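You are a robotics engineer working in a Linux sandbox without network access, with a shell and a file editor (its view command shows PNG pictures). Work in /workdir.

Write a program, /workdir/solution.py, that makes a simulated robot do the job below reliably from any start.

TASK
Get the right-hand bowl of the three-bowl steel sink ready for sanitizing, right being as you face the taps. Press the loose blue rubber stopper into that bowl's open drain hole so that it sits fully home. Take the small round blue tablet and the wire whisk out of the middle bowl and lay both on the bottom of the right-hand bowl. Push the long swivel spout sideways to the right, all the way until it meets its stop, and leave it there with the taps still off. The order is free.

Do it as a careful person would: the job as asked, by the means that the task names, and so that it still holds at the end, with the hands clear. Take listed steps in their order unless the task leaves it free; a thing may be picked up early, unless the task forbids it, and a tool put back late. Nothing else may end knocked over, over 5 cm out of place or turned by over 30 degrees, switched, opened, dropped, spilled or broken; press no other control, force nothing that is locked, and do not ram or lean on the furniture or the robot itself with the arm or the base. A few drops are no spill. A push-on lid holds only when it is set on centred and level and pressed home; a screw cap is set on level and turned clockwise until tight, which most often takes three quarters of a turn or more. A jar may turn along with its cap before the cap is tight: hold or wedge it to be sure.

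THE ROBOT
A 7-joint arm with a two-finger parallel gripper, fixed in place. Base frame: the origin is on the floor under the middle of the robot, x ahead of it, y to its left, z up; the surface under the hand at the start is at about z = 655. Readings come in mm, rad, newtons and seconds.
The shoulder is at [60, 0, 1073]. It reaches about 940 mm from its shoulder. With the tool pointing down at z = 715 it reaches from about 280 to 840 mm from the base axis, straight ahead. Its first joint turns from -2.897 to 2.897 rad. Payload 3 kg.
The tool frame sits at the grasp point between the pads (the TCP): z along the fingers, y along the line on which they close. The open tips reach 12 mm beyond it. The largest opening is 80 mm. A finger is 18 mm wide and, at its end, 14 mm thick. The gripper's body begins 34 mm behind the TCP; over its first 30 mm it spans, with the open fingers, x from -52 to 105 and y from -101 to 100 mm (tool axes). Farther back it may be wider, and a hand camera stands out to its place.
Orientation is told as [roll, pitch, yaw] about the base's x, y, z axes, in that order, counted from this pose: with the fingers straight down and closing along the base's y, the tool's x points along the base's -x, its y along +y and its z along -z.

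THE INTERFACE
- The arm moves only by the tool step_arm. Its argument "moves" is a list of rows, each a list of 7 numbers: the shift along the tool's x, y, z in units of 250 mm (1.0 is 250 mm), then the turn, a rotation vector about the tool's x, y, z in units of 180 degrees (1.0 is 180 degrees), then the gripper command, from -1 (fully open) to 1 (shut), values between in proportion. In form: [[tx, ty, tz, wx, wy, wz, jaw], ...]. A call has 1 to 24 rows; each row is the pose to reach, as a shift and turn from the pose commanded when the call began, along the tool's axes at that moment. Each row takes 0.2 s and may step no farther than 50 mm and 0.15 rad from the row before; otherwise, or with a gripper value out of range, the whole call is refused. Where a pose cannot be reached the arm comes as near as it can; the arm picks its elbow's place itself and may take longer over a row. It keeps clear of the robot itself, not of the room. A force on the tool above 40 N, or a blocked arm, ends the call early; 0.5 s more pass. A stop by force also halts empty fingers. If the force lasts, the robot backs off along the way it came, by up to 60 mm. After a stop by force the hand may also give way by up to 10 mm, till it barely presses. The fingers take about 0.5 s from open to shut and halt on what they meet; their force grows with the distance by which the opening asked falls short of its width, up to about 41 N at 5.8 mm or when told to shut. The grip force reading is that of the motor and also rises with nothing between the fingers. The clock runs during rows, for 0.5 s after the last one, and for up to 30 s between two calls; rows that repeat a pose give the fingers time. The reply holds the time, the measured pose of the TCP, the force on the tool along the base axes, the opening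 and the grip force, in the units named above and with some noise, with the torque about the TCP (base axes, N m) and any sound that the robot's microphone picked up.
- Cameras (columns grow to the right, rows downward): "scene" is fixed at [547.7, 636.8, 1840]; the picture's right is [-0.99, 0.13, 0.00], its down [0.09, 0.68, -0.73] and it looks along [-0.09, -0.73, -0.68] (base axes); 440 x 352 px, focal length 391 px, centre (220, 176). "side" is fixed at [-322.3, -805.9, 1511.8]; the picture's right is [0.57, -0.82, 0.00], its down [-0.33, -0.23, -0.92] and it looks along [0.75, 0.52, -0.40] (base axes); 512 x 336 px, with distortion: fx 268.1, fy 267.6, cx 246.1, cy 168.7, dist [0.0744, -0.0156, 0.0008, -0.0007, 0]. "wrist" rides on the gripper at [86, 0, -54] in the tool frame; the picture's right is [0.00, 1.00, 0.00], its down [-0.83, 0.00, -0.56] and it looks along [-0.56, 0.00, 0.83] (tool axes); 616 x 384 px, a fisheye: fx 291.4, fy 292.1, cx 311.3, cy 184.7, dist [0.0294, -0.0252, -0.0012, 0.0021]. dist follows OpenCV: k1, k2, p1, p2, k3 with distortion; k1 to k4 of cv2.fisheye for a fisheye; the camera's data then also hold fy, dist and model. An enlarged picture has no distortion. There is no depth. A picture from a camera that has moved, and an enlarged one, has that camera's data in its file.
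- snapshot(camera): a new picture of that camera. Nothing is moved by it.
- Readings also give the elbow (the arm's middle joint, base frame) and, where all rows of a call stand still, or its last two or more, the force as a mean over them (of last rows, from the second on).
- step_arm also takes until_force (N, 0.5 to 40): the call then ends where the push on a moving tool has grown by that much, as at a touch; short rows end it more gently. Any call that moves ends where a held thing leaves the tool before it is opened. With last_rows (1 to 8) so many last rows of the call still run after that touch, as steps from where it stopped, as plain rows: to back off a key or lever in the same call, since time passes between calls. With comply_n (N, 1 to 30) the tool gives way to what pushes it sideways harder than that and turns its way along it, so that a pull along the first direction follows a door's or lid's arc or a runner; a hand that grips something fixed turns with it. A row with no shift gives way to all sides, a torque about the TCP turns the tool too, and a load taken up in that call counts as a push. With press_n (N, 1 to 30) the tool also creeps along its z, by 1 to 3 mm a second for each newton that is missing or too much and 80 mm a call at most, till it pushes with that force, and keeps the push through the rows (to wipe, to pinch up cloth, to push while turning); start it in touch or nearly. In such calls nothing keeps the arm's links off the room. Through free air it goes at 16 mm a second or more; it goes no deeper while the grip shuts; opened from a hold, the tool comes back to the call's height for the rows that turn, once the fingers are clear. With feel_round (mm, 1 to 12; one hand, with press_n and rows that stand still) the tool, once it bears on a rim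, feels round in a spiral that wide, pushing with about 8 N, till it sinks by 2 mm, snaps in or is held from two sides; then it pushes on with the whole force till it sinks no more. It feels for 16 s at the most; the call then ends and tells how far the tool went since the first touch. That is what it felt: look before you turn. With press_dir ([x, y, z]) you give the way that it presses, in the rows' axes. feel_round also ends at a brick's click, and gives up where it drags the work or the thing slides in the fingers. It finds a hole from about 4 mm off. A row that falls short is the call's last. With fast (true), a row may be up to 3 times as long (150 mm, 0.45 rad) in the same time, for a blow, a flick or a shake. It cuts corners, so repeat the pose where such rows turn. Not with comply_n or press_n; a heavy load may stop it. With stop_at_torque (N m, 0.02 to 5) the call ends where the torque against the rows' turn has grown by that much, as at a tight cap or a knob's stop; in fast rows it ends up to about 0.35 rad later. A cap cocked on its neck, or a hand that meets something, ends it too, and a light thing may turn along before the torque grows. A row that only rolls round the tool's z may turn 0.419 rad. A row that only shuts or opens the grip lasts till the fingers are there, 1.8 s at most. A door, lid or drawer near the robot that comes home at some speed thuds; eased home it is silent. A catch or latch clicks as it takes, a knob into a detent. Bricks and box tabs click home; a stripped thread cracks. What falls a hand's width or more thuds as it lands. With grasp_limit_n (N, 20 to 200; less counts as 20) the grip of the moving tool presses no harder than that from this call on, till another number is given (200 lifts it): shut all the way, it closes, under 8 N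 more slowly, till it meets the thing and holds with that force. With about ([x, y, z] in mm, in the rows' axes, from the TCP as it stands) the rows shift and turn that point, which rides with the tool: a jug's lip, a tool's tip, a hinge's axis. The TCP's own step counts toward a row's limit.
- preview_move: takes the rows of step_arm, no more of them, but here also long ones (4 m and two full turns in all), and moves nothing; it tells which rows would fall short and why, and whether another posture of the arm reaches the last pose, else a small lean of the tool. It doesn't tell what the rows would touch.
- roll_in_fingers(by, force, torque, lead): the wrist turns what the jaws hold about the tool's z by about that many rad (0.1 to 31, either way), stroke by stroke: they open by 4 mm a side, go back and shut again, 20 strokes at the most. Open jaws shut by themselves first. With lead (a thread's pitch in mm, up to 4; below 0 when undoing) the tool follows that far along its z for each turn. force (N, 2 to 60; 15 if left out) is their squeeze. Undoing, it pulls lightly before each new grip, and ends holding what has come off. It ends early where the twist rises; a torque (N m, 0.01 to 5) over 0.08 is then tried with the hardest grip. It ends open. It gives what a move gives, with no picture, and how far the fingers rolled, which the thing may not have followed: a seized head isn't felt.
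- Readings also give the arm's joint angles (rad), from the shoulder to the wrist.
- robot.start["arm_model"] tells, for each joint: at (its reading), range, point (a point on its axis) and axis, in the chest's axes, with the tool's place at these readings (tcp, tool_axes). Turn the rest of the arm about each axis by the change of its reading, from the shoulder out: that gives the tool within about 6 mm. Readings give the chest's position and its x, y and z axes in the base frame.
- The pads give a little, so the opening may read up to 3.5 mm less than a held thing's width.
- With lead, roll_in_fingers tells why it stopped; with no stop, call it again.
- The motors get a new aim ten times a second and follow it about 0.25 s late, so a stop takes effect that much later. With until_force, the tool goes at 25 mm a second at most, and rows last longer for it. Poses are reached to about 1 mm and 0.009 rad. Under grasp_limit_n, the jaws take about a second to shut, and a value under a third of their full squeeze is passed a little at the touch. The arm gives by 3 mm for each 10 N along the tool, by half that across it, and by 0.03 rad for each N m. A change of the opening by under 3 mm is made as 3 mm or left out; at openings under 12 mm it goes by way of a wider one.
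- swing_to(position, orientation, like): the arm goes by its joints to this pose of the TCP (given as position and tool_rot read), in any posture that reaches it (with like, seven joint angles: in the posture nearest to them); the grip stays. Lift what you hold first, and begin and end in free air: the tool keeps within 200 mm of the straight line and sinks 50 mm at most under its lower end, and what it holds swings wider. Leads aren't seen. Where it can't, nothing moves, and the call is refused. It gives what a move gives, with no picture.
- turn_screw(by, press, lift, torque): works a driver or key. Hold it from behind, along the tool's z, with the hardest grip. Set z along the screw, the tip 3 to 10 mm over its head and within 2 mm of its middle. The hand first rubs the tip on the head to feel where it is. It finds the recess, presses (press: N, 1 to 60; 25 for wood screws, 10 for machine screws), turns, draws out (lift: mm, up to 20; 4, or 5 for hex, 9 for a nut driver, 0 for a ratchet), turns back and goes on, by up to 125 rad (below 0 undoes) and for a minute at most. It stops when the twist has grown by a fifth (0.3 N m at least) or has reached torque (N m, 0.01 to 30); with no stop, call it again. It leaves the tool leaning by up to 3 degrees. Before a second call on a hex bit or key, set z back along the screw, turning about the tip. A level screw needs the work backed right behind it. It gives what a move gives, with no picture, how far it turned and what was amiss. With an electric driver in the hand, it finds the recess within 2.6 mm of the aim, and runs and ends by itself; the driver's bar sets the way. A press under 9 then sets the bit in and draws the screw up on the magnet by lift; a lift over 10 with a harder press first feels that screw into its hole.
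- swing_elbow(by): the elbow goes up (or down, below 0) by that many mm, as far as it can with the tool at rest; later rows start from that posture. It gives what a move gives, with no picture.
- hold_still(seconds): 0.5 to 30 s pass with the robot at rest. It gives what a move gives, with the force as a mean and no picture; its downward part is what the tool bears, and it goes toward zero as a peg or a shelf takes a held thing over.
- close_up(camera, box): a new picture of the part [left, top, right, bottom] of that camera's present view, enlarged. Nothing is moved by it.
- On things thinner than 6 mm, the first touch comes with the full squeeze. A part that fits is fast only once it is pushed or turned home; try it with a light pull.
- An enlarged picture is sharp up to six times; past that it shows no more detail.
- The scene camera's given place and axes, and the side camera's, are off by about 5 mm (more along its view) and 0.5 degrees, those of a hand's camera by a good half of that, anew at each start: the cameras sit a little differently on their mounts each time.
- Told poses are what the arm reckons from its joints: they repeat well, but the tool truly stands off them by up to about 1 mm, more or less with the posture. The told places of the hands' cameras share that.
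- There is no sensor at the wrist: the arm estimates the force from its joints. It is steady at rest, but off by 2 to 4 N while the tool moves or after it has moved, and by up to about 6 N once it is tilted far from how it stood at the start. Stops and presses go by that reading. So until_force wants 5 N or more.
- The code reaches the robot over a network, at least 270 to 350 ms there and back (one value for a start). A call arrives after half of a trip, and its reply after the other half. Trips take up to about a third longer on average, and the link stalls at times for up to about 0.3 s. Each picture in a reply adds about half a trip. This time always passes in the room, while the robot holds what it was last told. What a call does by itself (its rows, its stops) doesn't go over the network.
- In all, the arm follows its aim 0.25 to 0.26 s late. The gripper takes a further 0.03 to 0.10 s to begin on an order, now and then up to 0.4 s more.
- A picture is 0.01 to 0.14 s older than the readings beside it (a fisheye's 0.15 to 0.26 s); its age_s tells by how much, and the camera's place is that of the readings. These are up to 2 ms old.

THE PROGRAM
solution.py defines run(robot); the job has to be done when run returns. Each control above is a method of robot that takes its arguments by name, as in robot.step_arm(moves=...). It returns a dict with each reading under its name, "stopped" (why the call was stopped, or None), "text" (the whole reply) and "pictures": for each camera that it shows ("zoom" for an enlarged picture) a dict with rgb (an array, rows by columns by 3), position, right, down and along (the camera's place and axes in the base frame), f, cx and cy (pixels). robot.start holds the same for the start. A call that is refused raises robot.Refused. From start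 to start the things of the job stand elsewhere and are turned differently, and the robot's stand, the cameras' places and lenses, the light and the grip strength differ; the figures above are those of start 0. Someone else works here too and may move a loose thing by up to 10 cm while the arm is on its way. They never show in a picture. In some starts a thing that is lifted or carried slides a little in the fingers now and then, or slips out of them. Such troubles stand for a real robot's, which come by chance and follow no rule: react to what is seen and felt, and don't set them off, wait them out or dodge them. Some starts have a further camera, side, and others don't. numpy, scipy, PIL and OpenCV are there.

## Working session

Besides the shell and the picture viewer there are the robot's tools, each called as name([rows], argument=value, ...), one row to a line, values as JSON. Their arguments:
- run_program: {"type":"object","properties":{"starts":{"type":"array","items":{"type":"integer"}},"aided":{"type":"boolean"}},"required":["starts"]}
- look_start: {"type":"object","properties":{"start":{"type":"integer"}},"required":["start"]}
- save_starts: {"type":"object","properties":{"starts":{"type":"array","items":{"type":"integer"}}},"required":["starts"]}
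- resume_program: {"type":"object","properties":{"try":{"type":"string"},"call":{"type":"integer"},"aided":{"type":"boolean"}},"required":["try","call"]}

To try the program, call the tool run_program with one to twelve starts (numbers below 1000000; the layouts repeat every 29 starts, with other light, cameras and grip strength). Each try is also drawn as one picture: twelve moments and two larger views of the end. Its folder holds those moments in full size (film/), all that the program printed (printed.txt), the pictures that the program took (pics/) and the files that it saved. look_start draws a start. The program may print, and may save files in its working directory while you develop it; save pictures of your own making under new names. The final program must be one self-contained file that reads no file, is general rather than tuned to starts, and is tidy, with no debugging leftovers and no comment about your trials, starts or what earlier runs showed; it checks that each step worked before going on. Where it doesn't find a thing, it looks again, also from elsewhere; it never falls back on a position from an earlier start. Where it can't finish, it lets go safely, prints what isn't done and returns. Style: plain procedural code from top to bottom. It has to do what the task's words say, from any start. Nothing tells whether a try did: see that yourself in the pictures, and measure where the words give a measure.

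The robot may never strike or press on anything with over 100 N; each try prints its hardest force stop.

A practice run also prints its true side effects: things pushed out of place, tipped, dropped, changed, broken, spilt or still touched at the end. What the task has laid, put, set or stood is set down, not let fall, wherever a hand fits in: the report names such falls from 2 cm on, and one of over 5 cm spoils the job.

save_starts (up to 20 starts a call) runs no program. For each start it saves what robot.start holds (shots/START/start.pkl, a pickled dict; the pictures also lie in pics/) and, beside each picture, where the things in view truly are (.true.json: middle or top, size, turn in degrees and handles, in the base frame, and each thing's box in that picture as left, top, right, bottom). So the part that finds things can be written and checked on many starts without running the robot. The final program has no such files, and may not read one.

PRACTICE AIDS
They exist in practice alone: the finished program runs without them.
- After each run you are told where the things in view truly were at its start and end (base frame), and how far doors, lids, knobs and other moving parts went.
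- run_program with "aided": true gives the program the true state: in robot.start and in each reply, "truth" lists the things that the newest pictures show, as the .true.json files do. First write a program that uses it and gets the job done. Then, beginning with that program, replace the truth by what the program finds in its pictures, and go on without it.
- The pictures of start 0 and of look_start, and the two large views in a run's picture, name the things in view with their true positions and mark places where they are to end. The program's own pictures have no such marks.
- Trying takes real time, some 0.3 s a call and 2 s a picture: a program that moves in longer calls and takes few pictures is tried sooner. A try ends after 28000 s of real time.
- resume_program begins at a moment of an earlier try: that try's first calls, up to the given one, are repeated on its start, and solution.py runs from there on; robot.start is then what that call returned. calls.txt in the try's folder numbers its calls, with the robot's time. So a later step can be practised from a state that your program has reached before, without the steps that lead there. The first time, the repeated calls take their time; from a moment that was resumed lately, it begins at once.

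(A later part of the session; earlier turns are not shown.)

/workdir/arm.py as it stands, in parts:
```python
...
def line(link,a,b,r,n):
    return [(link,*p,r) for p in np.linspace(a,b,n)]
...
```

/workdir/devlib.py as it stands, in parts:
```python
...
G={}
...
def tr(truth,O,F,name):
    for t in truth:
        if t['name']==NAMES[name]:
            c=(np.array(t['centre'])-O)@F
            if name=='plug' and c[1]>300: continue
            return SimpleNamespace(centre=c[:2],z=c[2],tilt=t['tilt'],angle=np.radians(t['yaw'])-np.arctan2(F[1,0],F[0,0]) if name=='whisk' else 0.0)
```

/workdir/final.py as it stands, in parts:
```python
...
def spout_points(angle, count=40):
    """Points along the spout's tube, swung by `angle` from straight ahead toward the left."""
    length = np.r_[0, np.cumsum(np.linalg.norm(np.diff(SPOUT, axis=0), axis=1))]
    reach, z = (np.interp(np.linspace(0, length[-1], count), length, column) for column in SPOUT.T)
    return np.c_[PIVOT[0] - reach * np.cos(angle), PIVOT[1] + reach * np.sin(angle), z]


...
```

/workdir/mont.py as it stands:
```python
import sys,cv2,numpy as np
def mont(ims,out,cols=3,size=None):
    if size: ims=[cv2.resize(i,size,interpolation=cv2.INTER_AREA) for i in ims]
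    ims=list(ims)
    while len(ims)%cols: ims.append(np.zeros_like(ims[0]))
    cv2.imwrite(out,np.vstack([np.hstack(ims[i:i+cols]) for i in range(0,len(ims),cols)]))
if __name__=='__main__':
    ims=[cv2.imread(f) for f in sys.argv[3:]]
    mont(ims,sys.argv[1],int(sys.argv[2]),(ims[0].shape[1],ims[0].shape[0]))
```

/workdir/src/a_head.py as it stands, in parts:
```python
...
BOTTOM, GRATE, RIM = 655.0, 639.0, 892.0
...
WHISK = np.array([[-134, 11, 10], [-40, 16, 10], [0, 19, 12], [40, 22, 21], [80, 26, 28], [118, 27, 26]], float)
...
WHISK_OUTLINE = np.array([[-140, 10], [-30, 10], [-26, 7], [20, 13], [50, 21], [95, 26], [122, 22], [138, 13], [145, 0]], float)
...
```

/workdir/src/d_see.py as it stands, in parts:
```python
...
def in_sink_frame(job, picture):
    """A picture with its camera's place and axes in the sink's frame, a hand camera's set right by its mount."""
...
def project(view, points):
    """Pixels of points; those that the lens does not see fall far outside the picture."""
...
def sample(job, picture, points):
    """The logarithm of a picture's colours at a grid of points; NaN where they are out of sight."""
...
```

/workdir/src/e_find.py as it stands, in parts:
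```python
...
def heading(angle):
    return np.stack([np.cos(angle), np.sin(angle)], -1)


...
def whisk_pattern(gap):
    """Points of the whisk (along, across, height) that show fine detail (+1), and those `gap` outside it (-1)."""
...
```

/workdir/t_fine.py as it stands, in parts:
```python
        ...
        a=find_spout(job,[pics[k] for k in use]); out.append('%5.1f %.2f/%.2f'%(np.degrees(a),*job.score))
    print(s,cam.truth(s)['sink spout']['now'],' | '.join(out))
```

```bash
cd /workdir; sed -e 's/array//g' runs/010_start3/printed.txt | head -90 | cut -c1-200
```

```text
  locate_sink [] ->  t 0.0 [-191.   310.8 1411.2] 80.1
    fit True 0.81 [-2.   5.3] -0.05 [-0. -0. -0.  0. -0. -0.]
    spout 48.5 [0.5  0.33] [46.9]
  locate_spout [] -> 0.8464846872172498 t 6.3 [-102.4  442.4 1420.9] 80.1
    fit True 0.95 [-0.5  3.8] 0.11 [ 0.  -0.1  0.9 -0.  -0.8 -1.7]
    fit True 0.84 [0.7 4.3] 0.02 [ 0.1 -0.2  1.2 -1.9 -0.1 -2.3]
    fit True 0.97 [-0.4  1.6] 0.01 [-1.3 -1.1  1.2 -1.5 -2.1 -2.3]
    find plug 0.89 seen (([-125., -130.]), 0) true (([-125., -133.]), 681, 0) ('err', ([0. , 2.6]), 0.0)
  measure_sink [] ->  t 20.8 [ -85.8    6.5 1079.3] 80.1
    way [-2.11 -0.13] room 30.1 35.8
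    find plug 0.77 seen (([-124., -128.]), 0) true (([-125., -133.]), 681, 0) ('err', ([1. , 4.7]), 0.0)
  take ['plug'] ->  t 37.3 [-122.9 -127.6  704.6] 19.3
      ! step_arm 53.2 stopped in row 15: the force on the tool changed by as much as was asked; the commanded po [555.6, -409.5, 688.5] [-0.5, 1.2, 0.8] 19.3 []
  place_plug [] ->  t 54.8 [  0.2   0.8 688.5] 56.3
    fit False 0.15 [-0.4  1.6] 0.01 [-1.3 -1.1  1.2 -1.5 -2.1 -2.3]
    find plug 0.84 seen (([2., 1.]), 0) true (([ 4., -4.]), 665, 0) ('err', ([-2.4,  4.8]), 0.0)
    way [-2.31 -0.  ] room 49.3 89.8
  press_plug [] -> False t 82.2 [  0.4  -0.6 694.5] 0.0
    fit False 0.15 [-0.4  1.6] 0.01 [-1.3 -1.1  1.2 -1.5 -2.1 -2.3]
    find plug 0.88 seen (([1., 0.]), 0) true (([ 4., -4.]), 665, 0) ('err', ([-3.4,  3.9]), 0.0)
    way [-1.69  0.  ] room 49.2 90.2
    find plug 0.38 seen None true (([ 4., -4.]), 665, 0) 
  take FAILED Setback('the plug is no longer there') [  1.6   0.5 774.9] t 98.3
  place_plug FAILED Setback('the plug is no longer there') [  1.6   0.5 774.9] t 98.3
Setback: the plug is no longer there
  back_out [] ->  t 103.4 [  1.4   0.2 999.3] 56.0
    fit False 0.15 [-0.4  1.6] 0.01 [-1.3 -1.1  1.2 -1.5 -2.1 -2.3]
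    find plug 0.86 seen (([2., 0.]), 0) true (([ 4., -4.]), 665, 0) ('err', ([-2.2,  3.8]), 0.0)
    way [ 1.14 -0.  ] room 49.3 89.8
      ! step_arm 125.0 stopped in row 14: the force on the tool changed by as much as was asked; the commanded po [555.8, -410.1, 698.7] [-0.6, 0.2, 0.4] 0.0 []
  press_plug [] -> True t 125.0 [  0.2   0.3 698.7] 0.0
    fit True 0.89 [-0.2  1. ] 0.16 [-2.1 -0.9  1.1 -0.5 -1.3 -4.1]
    find whisk [0.26 1.   0.59] seen (([ 84., 595.]), 196) true (([ 90., 595.]), 682, 0) ('err', ([-6.2,  0.6]), 0.9)
    find tablet 0.99 seen (([-100.,  405.]), 0) true (([-99., 404.]), 660, 0) ('err', ([-1.2,  0.3]), 0.0)
    way [  0.58  -0.01   0.13 -54.47] room -17.5 -2.5
    way [  1.75  -0.44 -31.36] room 26.0 35.6
    find whisk [0.19 0.63 0.25] seen None true (([ 90., 595.]), 682, 0) 
  rake_whisk FAILED Setback('the whisk is no longer there') [107.7 620.9 745. ] t 148.2
Setback: the whisk is no longer there
  back_out [] ->  t 156.7 [ -66.  426. 1050.] 0.0
    fit True 0.88 [-0.2  1. ] 0.15 [-2.1 -1.1  1.1 -0.7 -1.3 -4. ]
    find whisk [0.25 1.   0.58] seen (([ 85., 598.]), 196) true (([ 90., 595.]), 682, 0) ('err', ([-5.1,  2.9]), 1.3)
    find tablet 0.98 seen (([-100.,  405.]), 0) true (([-99., 404.]), 660, 0) ('err', ([-1. ,  0.9]), 0.0)
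    way [  0.44   0.     0.16 -53.61] room -17.9 -2.0
    way [  1.8   -0.41 -32.82] room 22.2 35.8
    find whisk [0.18 0.74 0.29] seen None true (([ 90., 595.]), 682, 0) 
  rake_whisk FAILED Setback('the whisk is no longer there') [110.5 623.6 744.6] t 177.1
Setback: the whisk is no longer there
  back_out [] ->  t 184.6 [ -59.6  434.5 1015.8] 0.0
    fit True 0.89 [-0.2  0.7] 0.15 [-1.6 -0.6  1.1 -0.2 -2.3 -4.1]
    find whisk [0.26 1.   0.58] seen (([ 83., 596.]), 195) true (([ 90., 595.]), 682, 0) ('err', ([-6.4,  0.6]), 0.6)
    find tablet 0.99 seen (([-100.,  405.]), 0) true (([-99., 405.]), 660, 0) ('err', ([-1.2,  0.1]), 0.0)
    way [  0.5   -0.     0.14 -55.07] room -17.5 -1.1
    way [  1.86  -0.37 -26.78] room 26.9 44.6
    find whisk [0.2  0.8  0.31] seen (([ 73., 601.]), 354) true (([ 90., 595.]), 682, 0) ('err', ([-16.4,   6.3]), 158.7)
  rake_whisk FAILED Setback('the whisk has moved') [103.9 621.8 743.8] t 199.3
Setback: the whisk has moved
  back_out [] ->  t 206.8 [ -63.8  427.8 1025.4] 0.0
    fit True 0.89 [-0.2  0.6] 0.17 [-1.7 -0.6  1.1 -0.1 -2.2 -4.3]
    find whisk [0.26 1.   0.6 ] seen (([ 84., 596.]), 196) true (([ 90., 595.]), 682, 0) ('err', ([-5.6,  0.9]), 0.9)
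    find tablet 0.99 seen (([-100.,  405.]), 0) true (([-99., 405.]), 660, 0) ('err', ([-1.6,  0.1]), 0.0)
    way [ -0.63   0.01  -0.14 -54.34] room -17.8 -1.5
    way [  1.43  -0.44 -35.1 ] room 23.9 44.1
    find whisk [0.16 0.6  0.43] seen (([ 80., 599.]), 191) true (([ 90., 595.]), 682, 0) ('err', ([-9.9,  3.9]), -3.8)
  rake_whisk [] ->  t 233.9 [115.6 602.7 673.9] 0.0
    fit True 0.88 [-0.2  0.6] 0.16 [-1.6 -0.7  1.1 -0.2 -2.4 -4.3]
    find whisk [0.24 1.   0.59] seen (([ 90., 570.]), 189) true (([ 97., 568.]), 682, 0) ('err', ([-7.1,  1.9]), 0.9)
    find tablet 0.98 seen (([-100.,  405.]), 0) true (([-99., 405.]), 660, 0) ('err', ([-1.1,  0.5]), 0.0)
    way [  0.86   0.     0.16 -54.68] room 9.9 27.7
    way [  1.19  -0.18 -34.32] room 28.3 46.4
    find whisk [0.23 0.69 0.46] seen (([ 97., 570.]), 188) true (([ 97., 568.]), 682, 0) ('err', ([0.2, 1.9]), -0.2)
  rake_whisk [] ->  t 264.5 [130.4 575.7 673.8] 0.0
    fit True 0.89 [-0.2  0.6] 0.17 [-1.7 -0.7  1.1 -0.2 -2.4 -4.4]
    find whisk [0.25 1.   0.56] seen (([ 96., 549.]), 182) true (([100., 546.]), 682, 0) ('err', ([-4.1,  2.5]), 0.2)
    find tablet 0.99 seen (([-100.,  405.]), 0) true (([-99., 405.]), 660, 0) ('err', ([-1.4,  0.3]), 0.0)
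    way [  0.09  -0.16   0.02 -54.2 ] room 30.1 38.3
    find whisk [0.35 0.6  0.59] seen (([ 89., 547.]), 182) true (([100., 546.]), 682, 0) ('err', ([-10.8,   0.5]), 0.5)
  take ['whisk'] ->  t 295.4 [142.8 549.1 673.9] 19.3
    way [-21.49 -90.06  -0.83] room 30.8 52.4
  carry_over ['whisk'] ->  t 317.4 [-21.2 -89.9 673.7] 44.2
    find plug 0.84 seen (([1., 2.]), 0) true (([ 4., -3.]), 665, 0) ('err', ([-3.1,  4.2]), 0.0)
    find whisk [0.27 1.   0.58] seen (([-52., -57.]), 134) true (([-52., -60.]), 682, 0) ('err', ([-0.3,  3.1]), 0.5)
    fit True 0.88 [-0.2  0.6] 0.17 [-1.7 -0.8  1.1 -0.3 -2.3 -4.3]
    find tablet 0.98 seen (([-100.,  405.]), 0) true (([-99., 405.]), 660, 0) ('err', ([-1. ,  0.6]), 0.0)
    way [1.35 0.  ] room 32.0 44.1
    find tablet 0.93 seen (([-99., 403.]), 0) true (([-99., 405.]), 660, 0) ('err', ([-0.1, -2. ]), 0.0)
  take ['tablet'] ->  t 351.2 [-99.  403.2 668. ] 21.6
    way [ 69.39 -22.2   -1.85] room 30.1 78.0
  carry_over ['tablet'] ->  t 372.3 [ 68.9 -21.9 667.8] 43.7
    find plug 0.84 seen (([1., 2.]), 0) true (([ 4., -3.]), 665, 0) ('err', ([-3.1,  4.1]), 0.0)
```

```bash
cd /workdir && sed -e 's/array//g' runs/010_start21/printed.txt | head -70 | cut -c1-200
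```

```text
  locate_sink [] ->  t 0.0 [-141.3  346.5 1411.4] 80.0
    fit True 0.81 [-8.2 -1.2] -0.54 [ 0. -0. -0.  0.  0.  0.]
    spout 47.5 [0.58 0.4 ] [46.9]
  locate_spout [] -> 0.8290313946973066 t 6.5 [-105.4  457.1 1419.1] 80.0
    fit True 0.96 [-2.5 -0.1] 0.18 [-0.   0.1 -0.7 -0.1  0.6  1.5]
    fit True 0.83 [-1.4 -2. ] 0.31 [ 0.   0.6 -3.  -0.7 -0.4 -0.8]
    fit True 0.97 [-2.1  0.1] 0.34 [ 1.   0.2 -3.1 -0.1  1.2 -1. ]
    find plug 0.87 seen (([-95., -52.]), 0) true (([-94., -53.]), 681, 0) ('err', ([-1.5,  0.5]), 0.0)
  measure_sink [] ->  t 21.5 [ -98.7   -2.1 1059.8] 80.0
    way [ 1.35 -0.  ] room 34.6 48.6
    find plug 0.74 seen (([-97., -56.]), 0) true (([-94., -53.]), 681, 0) ('err', ([-3.2, -3.4]), 0.0)
  take ['plug'] ->  t 42.5 [-96.2 -55.7 703.8] 19.5
  place_plug [] ->  t 54.1 [  3.   -0.7 687.7] 56.4
    fit False 0.14 [-2.1  0.1] 0.34 [ 1.   0.2 -3.1 -0.1  1.2 -1. ]
    find plug 0.85 seen (([-2., -1.]), 0) true (([4., 3.]), 665, 0) ('err', ([-5.8, -3.3]), 0.0)
    way [0.55 0.  ] room 43.4 83.5
      ! step_arm 78.7 stopped in row 18: the force on the tool changed by as much as was asked; the commanded po [789.7, 65.7, 695.6] [0.6, 0.4, 5.5] 0.0 []
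  press_plug [] -> True t 78.7 [  0.3  -0.1 695.6] 0.0
    fit True 0.9 [-2.3 -0. ] 0.16 [ 1.7 -0.  -3.  -1.4 -0.3  0.9]
    find whisk [0.2  1.   0.47] seen (([142., 399.]), 79) true (([145., 401.]), 682, 0) ('err', ([-2.6, -1.9]), 2.3)
    find tablet 0.98 seen (([ 14., 270.]), 0) true (([ 15., 269.]), 660, 0) ('err', ([-1.4,  0.3]), 0.0)
    way [  0.8    0.     0.16 -55.66] room 20.1 36.4
    find whisk [0.37 0.63 0.52] seen (([145., 405.]), 78) true (([145., 401.]), 682, 0) ('err', ([-0.2,  3.7]), 1.6)
  take ['whisk'] ->  t 110.2 [132.3 350.9 673.8] 19.2
    way [-32.93 -86.58   0.92] room 31.2 42.4
      ! step_arm 114.9 stopped in row 4: the held thing left the tool; the commanded pose is now the measured one [576.4, 378.7, 794.6] [-0.9, -1.4, 0.3] 0.0 []
  carry_over FAILED Setback('stopped on the way up (stopped in row 4: the held thing left the tool; the commanded pose is now the measured one)') [ 72.1 372.  794.6] t 114.9
Setback: stopped on the way up (stopped in row 4: the held thing left the tool; the commanded pose is now the measured one)
  back_out [] ->  t 121.2 [ 72.2 371.8 999.9] 44.0
    fit True 0.87 [-2.4  0.1] 0.11 [ 1.2  0.  -3.  -1.6  0.4  1.6]
    find whisk [0.24 1.   0.48] seen (([ 66., 401.]), 88) true (([ 65., 400.]), 669, 143) ('err', ([0.9, 0.7]), 2.5)
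    find tablet 0.99 seen (([ 13., 270.]), 0) true (([ 15., 269.]), 660, 0) ('err', ([-2. ,  0.8]), 0.0)
    way [  0.07  -0.    -0.   -55.52] room 40.2 40.2
    find whisk [0.35 0.64 0.5 ] seen (([ 66., 404.]), 88) true (([ 65., 400.]), 669, 143) ('err', ([0.6, 4.4]), 2.3)
  take ['whisk'] ->  t 139.2 [ 64.6 348.6 675.2] 19.5
    way [-89.22 -36.44  -2.21] room 32.2 49.5
      ! step_arm 142.3 stopped in row 6: the held thing left the tool; the commanded pose is now the measured one [587.6, 356.5, 742.7] [-0.4, -0.7, 1.4] 0.0 []
  carry_over FAILED Setback('stopped on the way up (stopped in row 6: the held thing left the tool; the commanded pose is now the measured one)') [ 64.  348.3 742.7] t 142.3
Setback: stopped on the way up (stopped in row 6: the held thing left the tool; the commanded pose is now the measured one)
  back_out [] ->  t 148.7 [  64.4  348.6 1000.5] 43.7
    fit True 0.74 [-2.4  0.2] 0.12 [ 1.1  0.2 -3.  -1.4  0.6  1.6]
    find whisk [0.27 0.83 0.55] seen (([ 46., 400.]), 95) true (([ 49., 398.]), 669, 160) ('err', ([-3.5,  1.9]), -1.8)
    find tablet 0.98 seen (([ 13., 270.]), 0) true (([ 15., 269.]), 660, 0) ('err', ([-1.8,  1.1]), 0.0)
    way [  0.4   -0.    -0.   -55.32] room 47.7 49.1
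    find whisk [0.35 0.58 0.51] seen (([ 44., 404.]), 95) true (([ 49., 398.]), 669, 160) ('err', ([-4.9,  5.9]), -2.0)
  take ['whisk'] ->  t 166.9 [ 48.9 348.1 674. ] 19.8
    way [-88.24 -16.53  -0.52] room 30.0 51.9
  carry_over ['whisk'] ->  t 187.0 [-87.8 -16.7 673.5] 43.7
    find plug 0.87 seen (([-2.,  1.]), 0) true (([5., 3.]), 665, 0) ('err', ([-6.7, -2.4]), 0.0)
    find whisk [0.3  1.   0.56] seen (([-65.,  29.]), 64) true (([-62.,  26.]), 668, 172) ('err', ([-2.8,  2.6]), -0.9)
    fit True 0.87 [-2.4  0.2] 0.11 [ 1.   0.2 -3.  -1.4  0.7  1.7]
    find tablet 0.99 seen (([ 13., 270.]), 0) true (([ 15., 269.]), 660, 0) ('err', ([-1.8,  0.8]), 0.0)
    way [-1.56 -0.56] room 10.5 24.7
    find tablet 0.84 seen (([ 13., 282.]), 0) true (([ 15., 269.]), 660, 0) ('err', ([-2.5, 12.5]), 0.0)
  take FAILED Setback('the fingers missed the tablet (opening 0 mm)') [ 12.7 284.6 670.4] t 219.6
Setback: the fingers missed the tablet (opening 0 mm)
  back_out [] ->  t 227.3 [ -63.7  410.5 1040.7] 44.3
    fit True 0.87 [-2.4  0.2] 0.11 [ 1.   0.2 -3.  -1.4  0.7  1.7]
    find tablet 0.93 seen (([ 11., 260.]), 0) true (([ 14., 259.]), 660, 0) ('err', ([-2.6,  0.5]), 0.0)
    way [-1.53 -0.6 ] room 2.9 20.2
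  take FAILED Setback('no room for the hand there') [ -36.1  409.5 1073.2] t 231.5
Setback: no room for the hand there
  back_out [] ->  t 231.5 [ -36.1  409.5 1073.2] 80.0
    way [-1.54 -0.6 ] room 3.0 15.9
    find tablet 0.85 seen (([ 10., 273.]), 0) true (([ 14., 259.]), 660, 0) ('err', ([-4. , 13.5]), 0.0)
  take FAILED Setback('the fingers missed the tablet (opening 0 mm)') [ 10.3 276.9 672.7] t 261.1
Setback: the fingers missed the tablet (opening 0 mm)
  back_out [] ->  t 269.9 [ -49.8  385.8 1041.5] 43.7
    fit True 0.88 [-2.4  0.3] 0.11 [ 1.   0.3 -3.  -1.3  0.8  1.7]
    find tablet 0.9 seen (([ 12., 256.]), 0) true (([ 14., 254.]), 660, 0) ('err', ([-2.4,  1.5]), 0.0)
```

View /workdir/runs/010_start3/film.png

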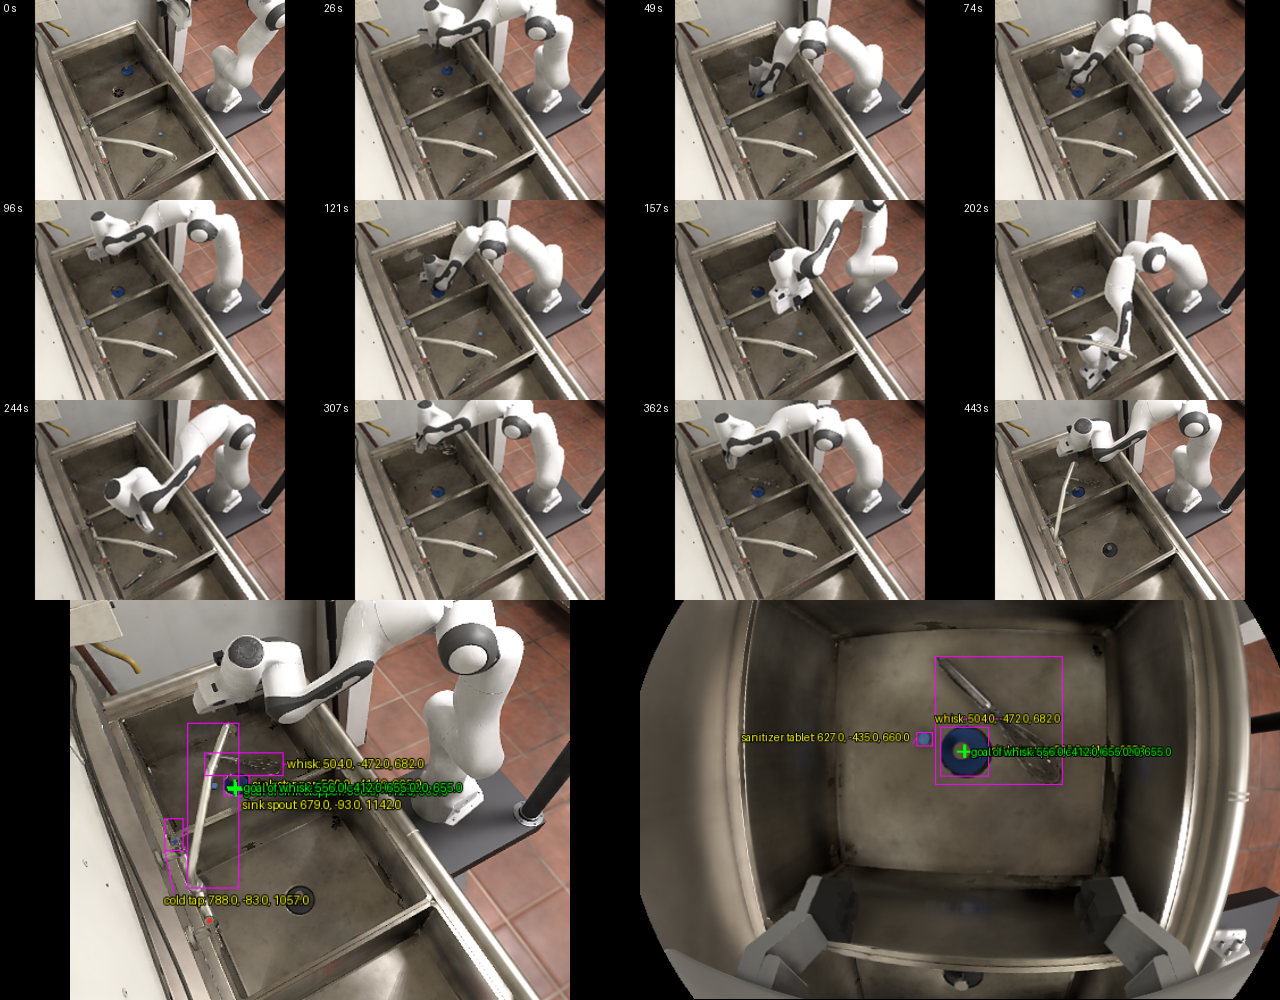

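```bash
cd /workdir && cat >> devlib.py <<'E'
G['note']=lambda *a:0
def load(run): return pickle.load(open(f'runs/{run}/pics.pkl','rb'))
def picjob(p): return SimpleNamespace(origin=p['origin'],axes=p['axes'],mount=p['mount'],plug=None,sightings=[],reply=None,score=0)
def lastjob(P): return picjob(P[-1])
def overlay(job,pic,curves,scale=1):
    im=cv2.resize(pic['rgb'][...,::-1],None,fx=scale,fy=scale,interpolation=cv2.INTER_CUBIC).copy(); v=in_sink_frame(job,pic)
    for pts,col in curves:
        for q in (project(v,np.array(pts,float))+.5)*scale-.5:
            if q[0]>-1000: cv2.circle(im,tuple((q*16).astype(int)),14,col,-1,cv2.LINE_AA,4)
    return im
def circ(c,r,z,n=36): return np.c_[c+r*heading(np.arange(n)*2*np.pi/n),np.full(n,z)]
def wpts(w,gap=5):
    p=whisk_pattern(gap); p=p[p[:,3]==1]; s=complex(*w.centre)+np.exp(1j*w.angle)*(p[:,0]+1j*p[:,1]); return np.c_[s.real,s.imag,BOTTOM+p[:,2]]
E
cat > t_view.py <<'E'
from devlib import *
from mont import mont
ims=[]
for run in ('010_start3','010_start21'):
    P=load(run); job=lastjob(P)
    for i,p in enumerate(P):
        a=p['args']
        if len(a)==2 and np.ndim(a[1])==0 and a[1] in (75,50,160):
            n={75:'plug',50:'tablet',160:'whisk'}[a[1]]; t=tr(p['truth'],job.origin,job.axes,n)
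            if n=='plug': cs=[(circ(t.centre,41,t.z-12),(0,255,255)),(circ(t.centre,14,t.z+26),(0,255,255))]
            elif n=='tablet': cs=[(circ(t.centre,11.5,666),(0,255,255)),(circ(t.centre,11.5,655),(0,0,255))]
            else: cs=[(wpts(t),(0,255,255))]
            im=overlay(job,p['picture'],cs); cv2.putText(im,f'{run} {i} {n}',(5,20),0,.7,(0,255,0),2); ims.append(im)
print(len(ims))
mont(ims[:16],'v/a.png',4,(480,480))
E
python3 t_view.py
```

```text
15
```

View /workdir/v/a.png

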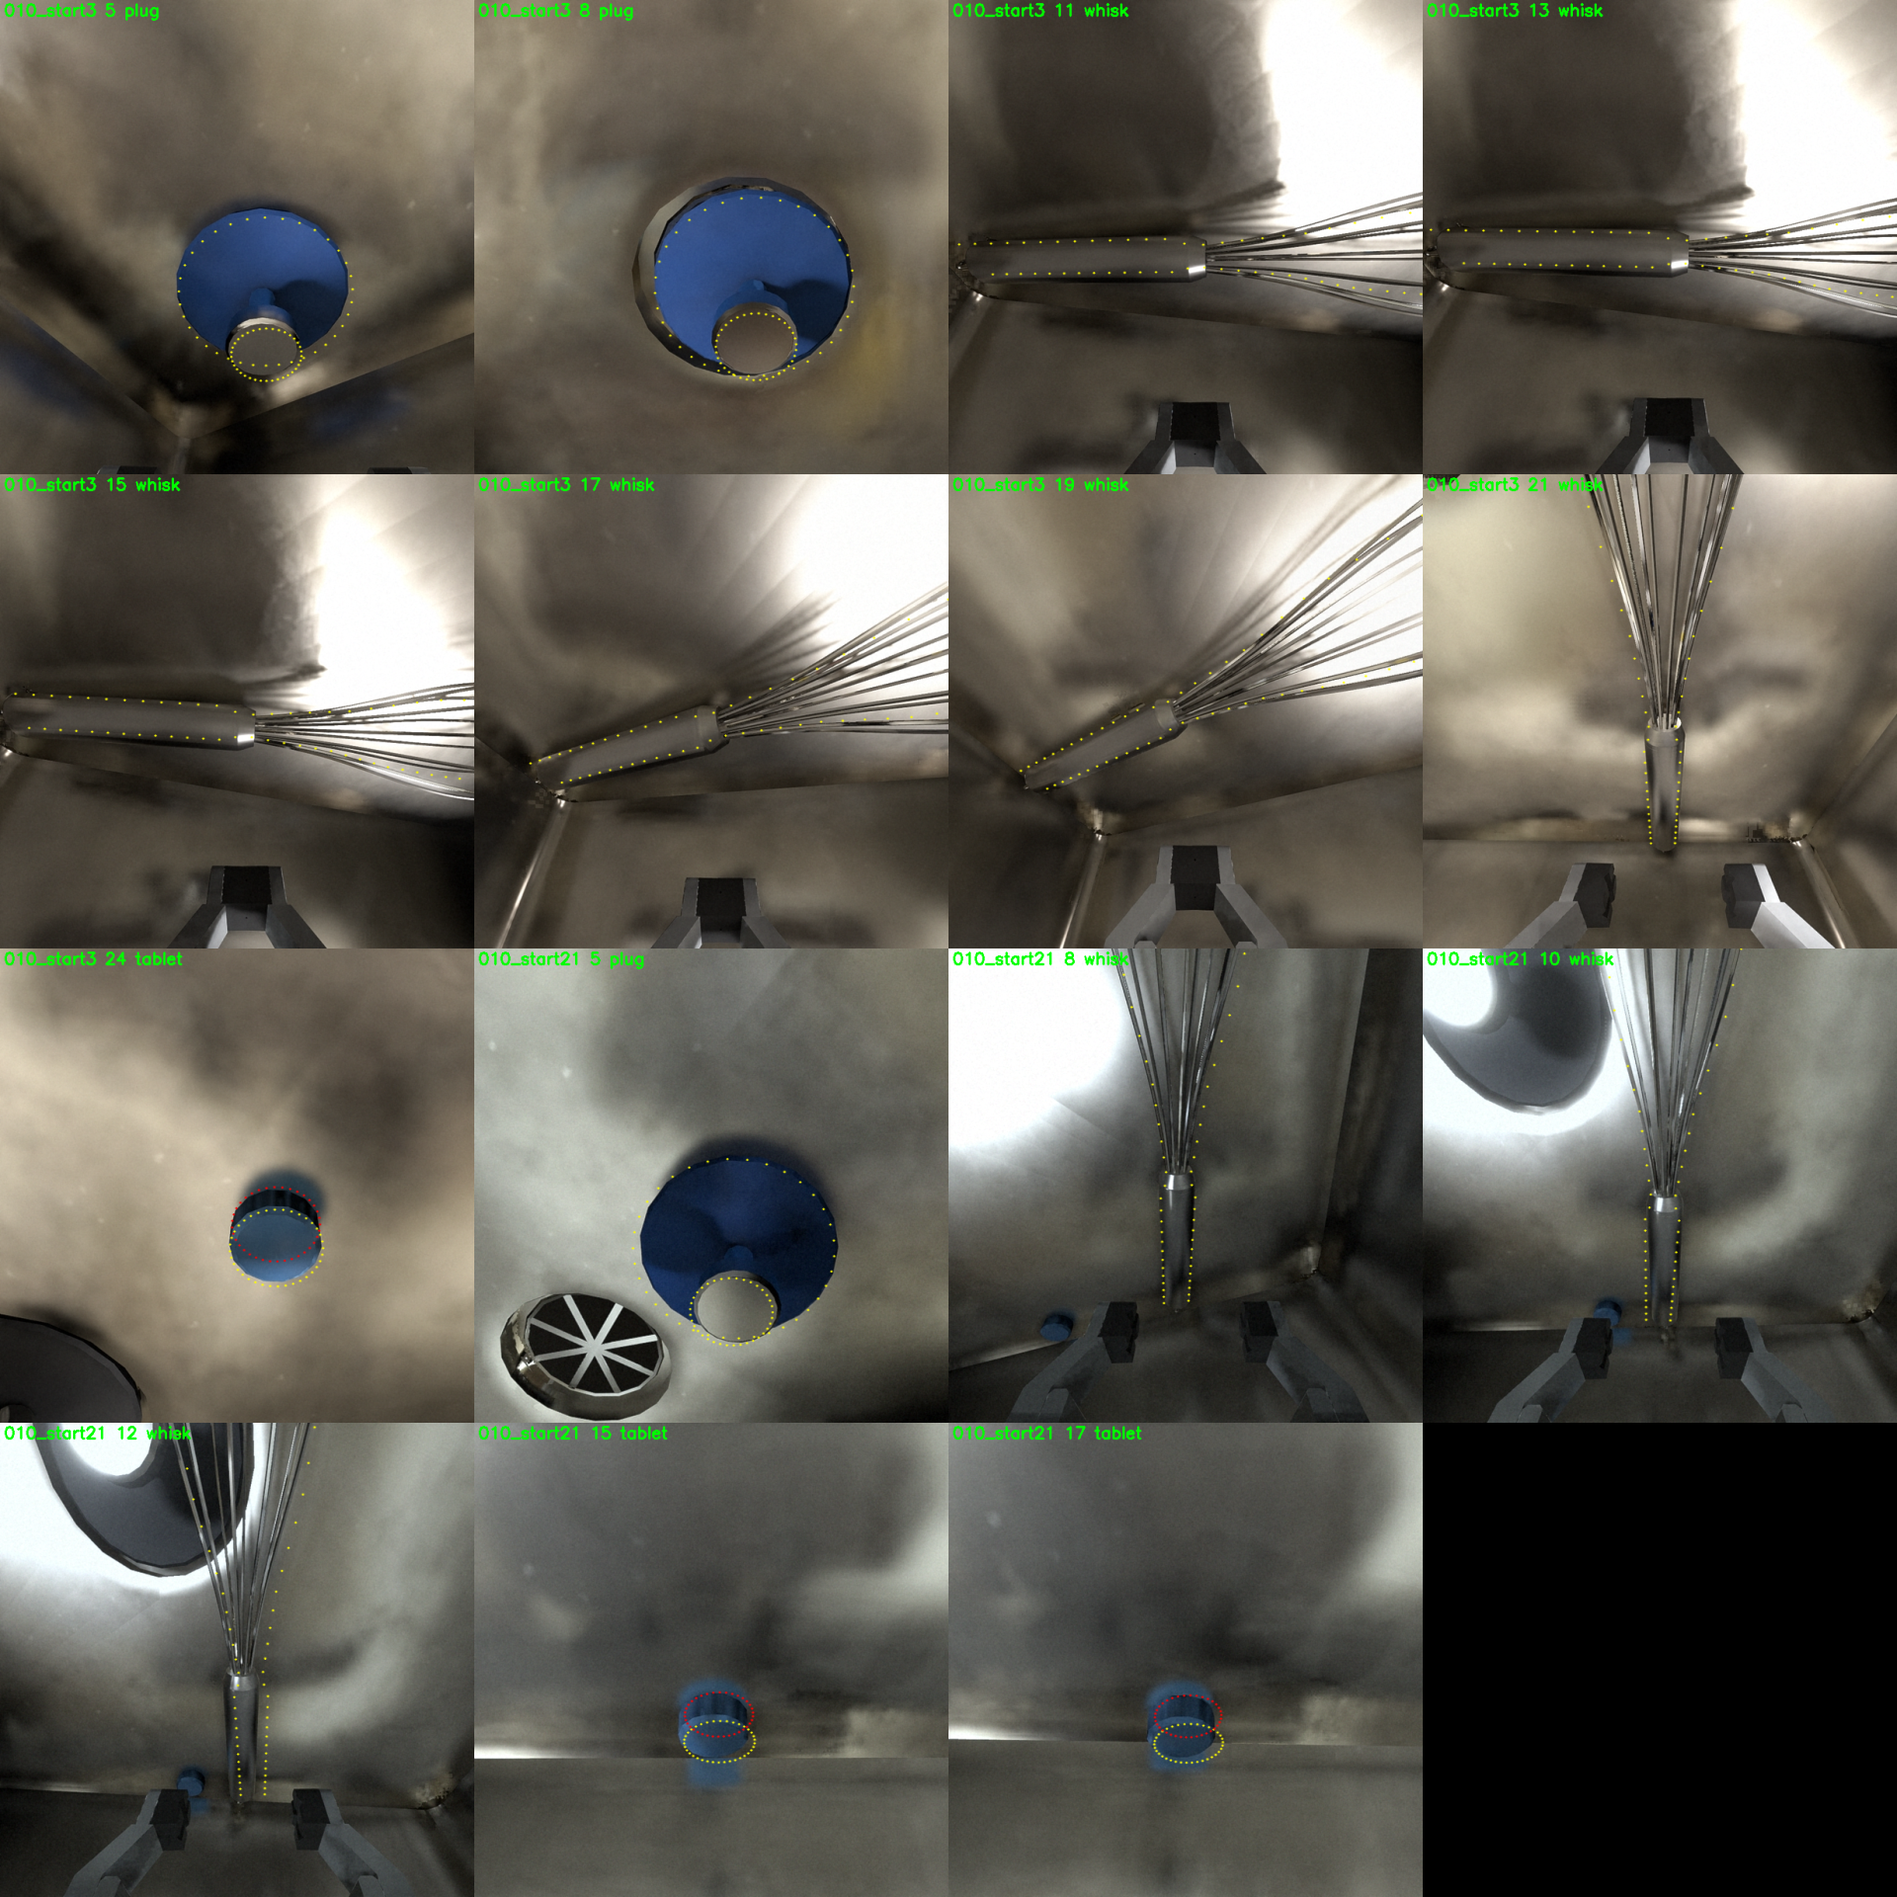

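```bash
cd /workdir && cat > t_view.py <<'E'
from devlib import *
from mont import mont
ims=[]
for run,idx in (('010_start3',(10,20,21,22)),('010_start21',(7,8,13))):
    P=load(run); job=lastjob(P)
    for i in idx:
        p=P[i]; t=tr(p['truth'],job.origin,job.axes,'whisk')
        if t is None: continue
        s,a=np.meshgrid(np.arange(-160,160,0.25),np.arange(-35,35,0.25))
        z=BOTTOM+np.interp(s,*WHISK.T[:2]); c=complex(*t.centre)+np.exp(1j*t.angle)*(s+1j*a)
        im=np.clip(np.nan_to_num(np.exp(sample(job,p['picture'],np.stack([c.real,c.imag,z],-1)))-12)*1.3,0,255).astype(np.uint8)[...,::-1].copy()
        for x in range(-160,160,20): cv2.line(im,((x+160)*4,0),((x+160)*4,12),(0,255,255)); cv2.putText(im,str(x),((x+160)*4+2,24),0,.4,(0,255,255))
        for x in np.arange(-140,146,5):
            w=np.interp(x,*WHISK_OUTLINE.T)
            for sg in (-1,1): cv2.circle(im,(int((x+160)*4),int((35+sg*w)*4)),1,(0,0,255),-1)
        ims.append(im)
mont(ims,'v/a.png',1)
ims=[]
for run in ('010_start3','010_start21'):
    P=load(run); job=lastjob(P)
    for p in P:
        if p['args']==('wrist',) if isinstance(p['args'][0],str) else False:
            a=np.radians(1.9-[t['now'] for t in p['truth'] if t['name']=='sink spout'][0])
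            ims.append(overlay(job,p['picture'],[(spout_points(a),(0,255,255))],1.6))
mont(ims,'v/b.png',2)
E
python3 t_view.py
```

```text
(no output)
```

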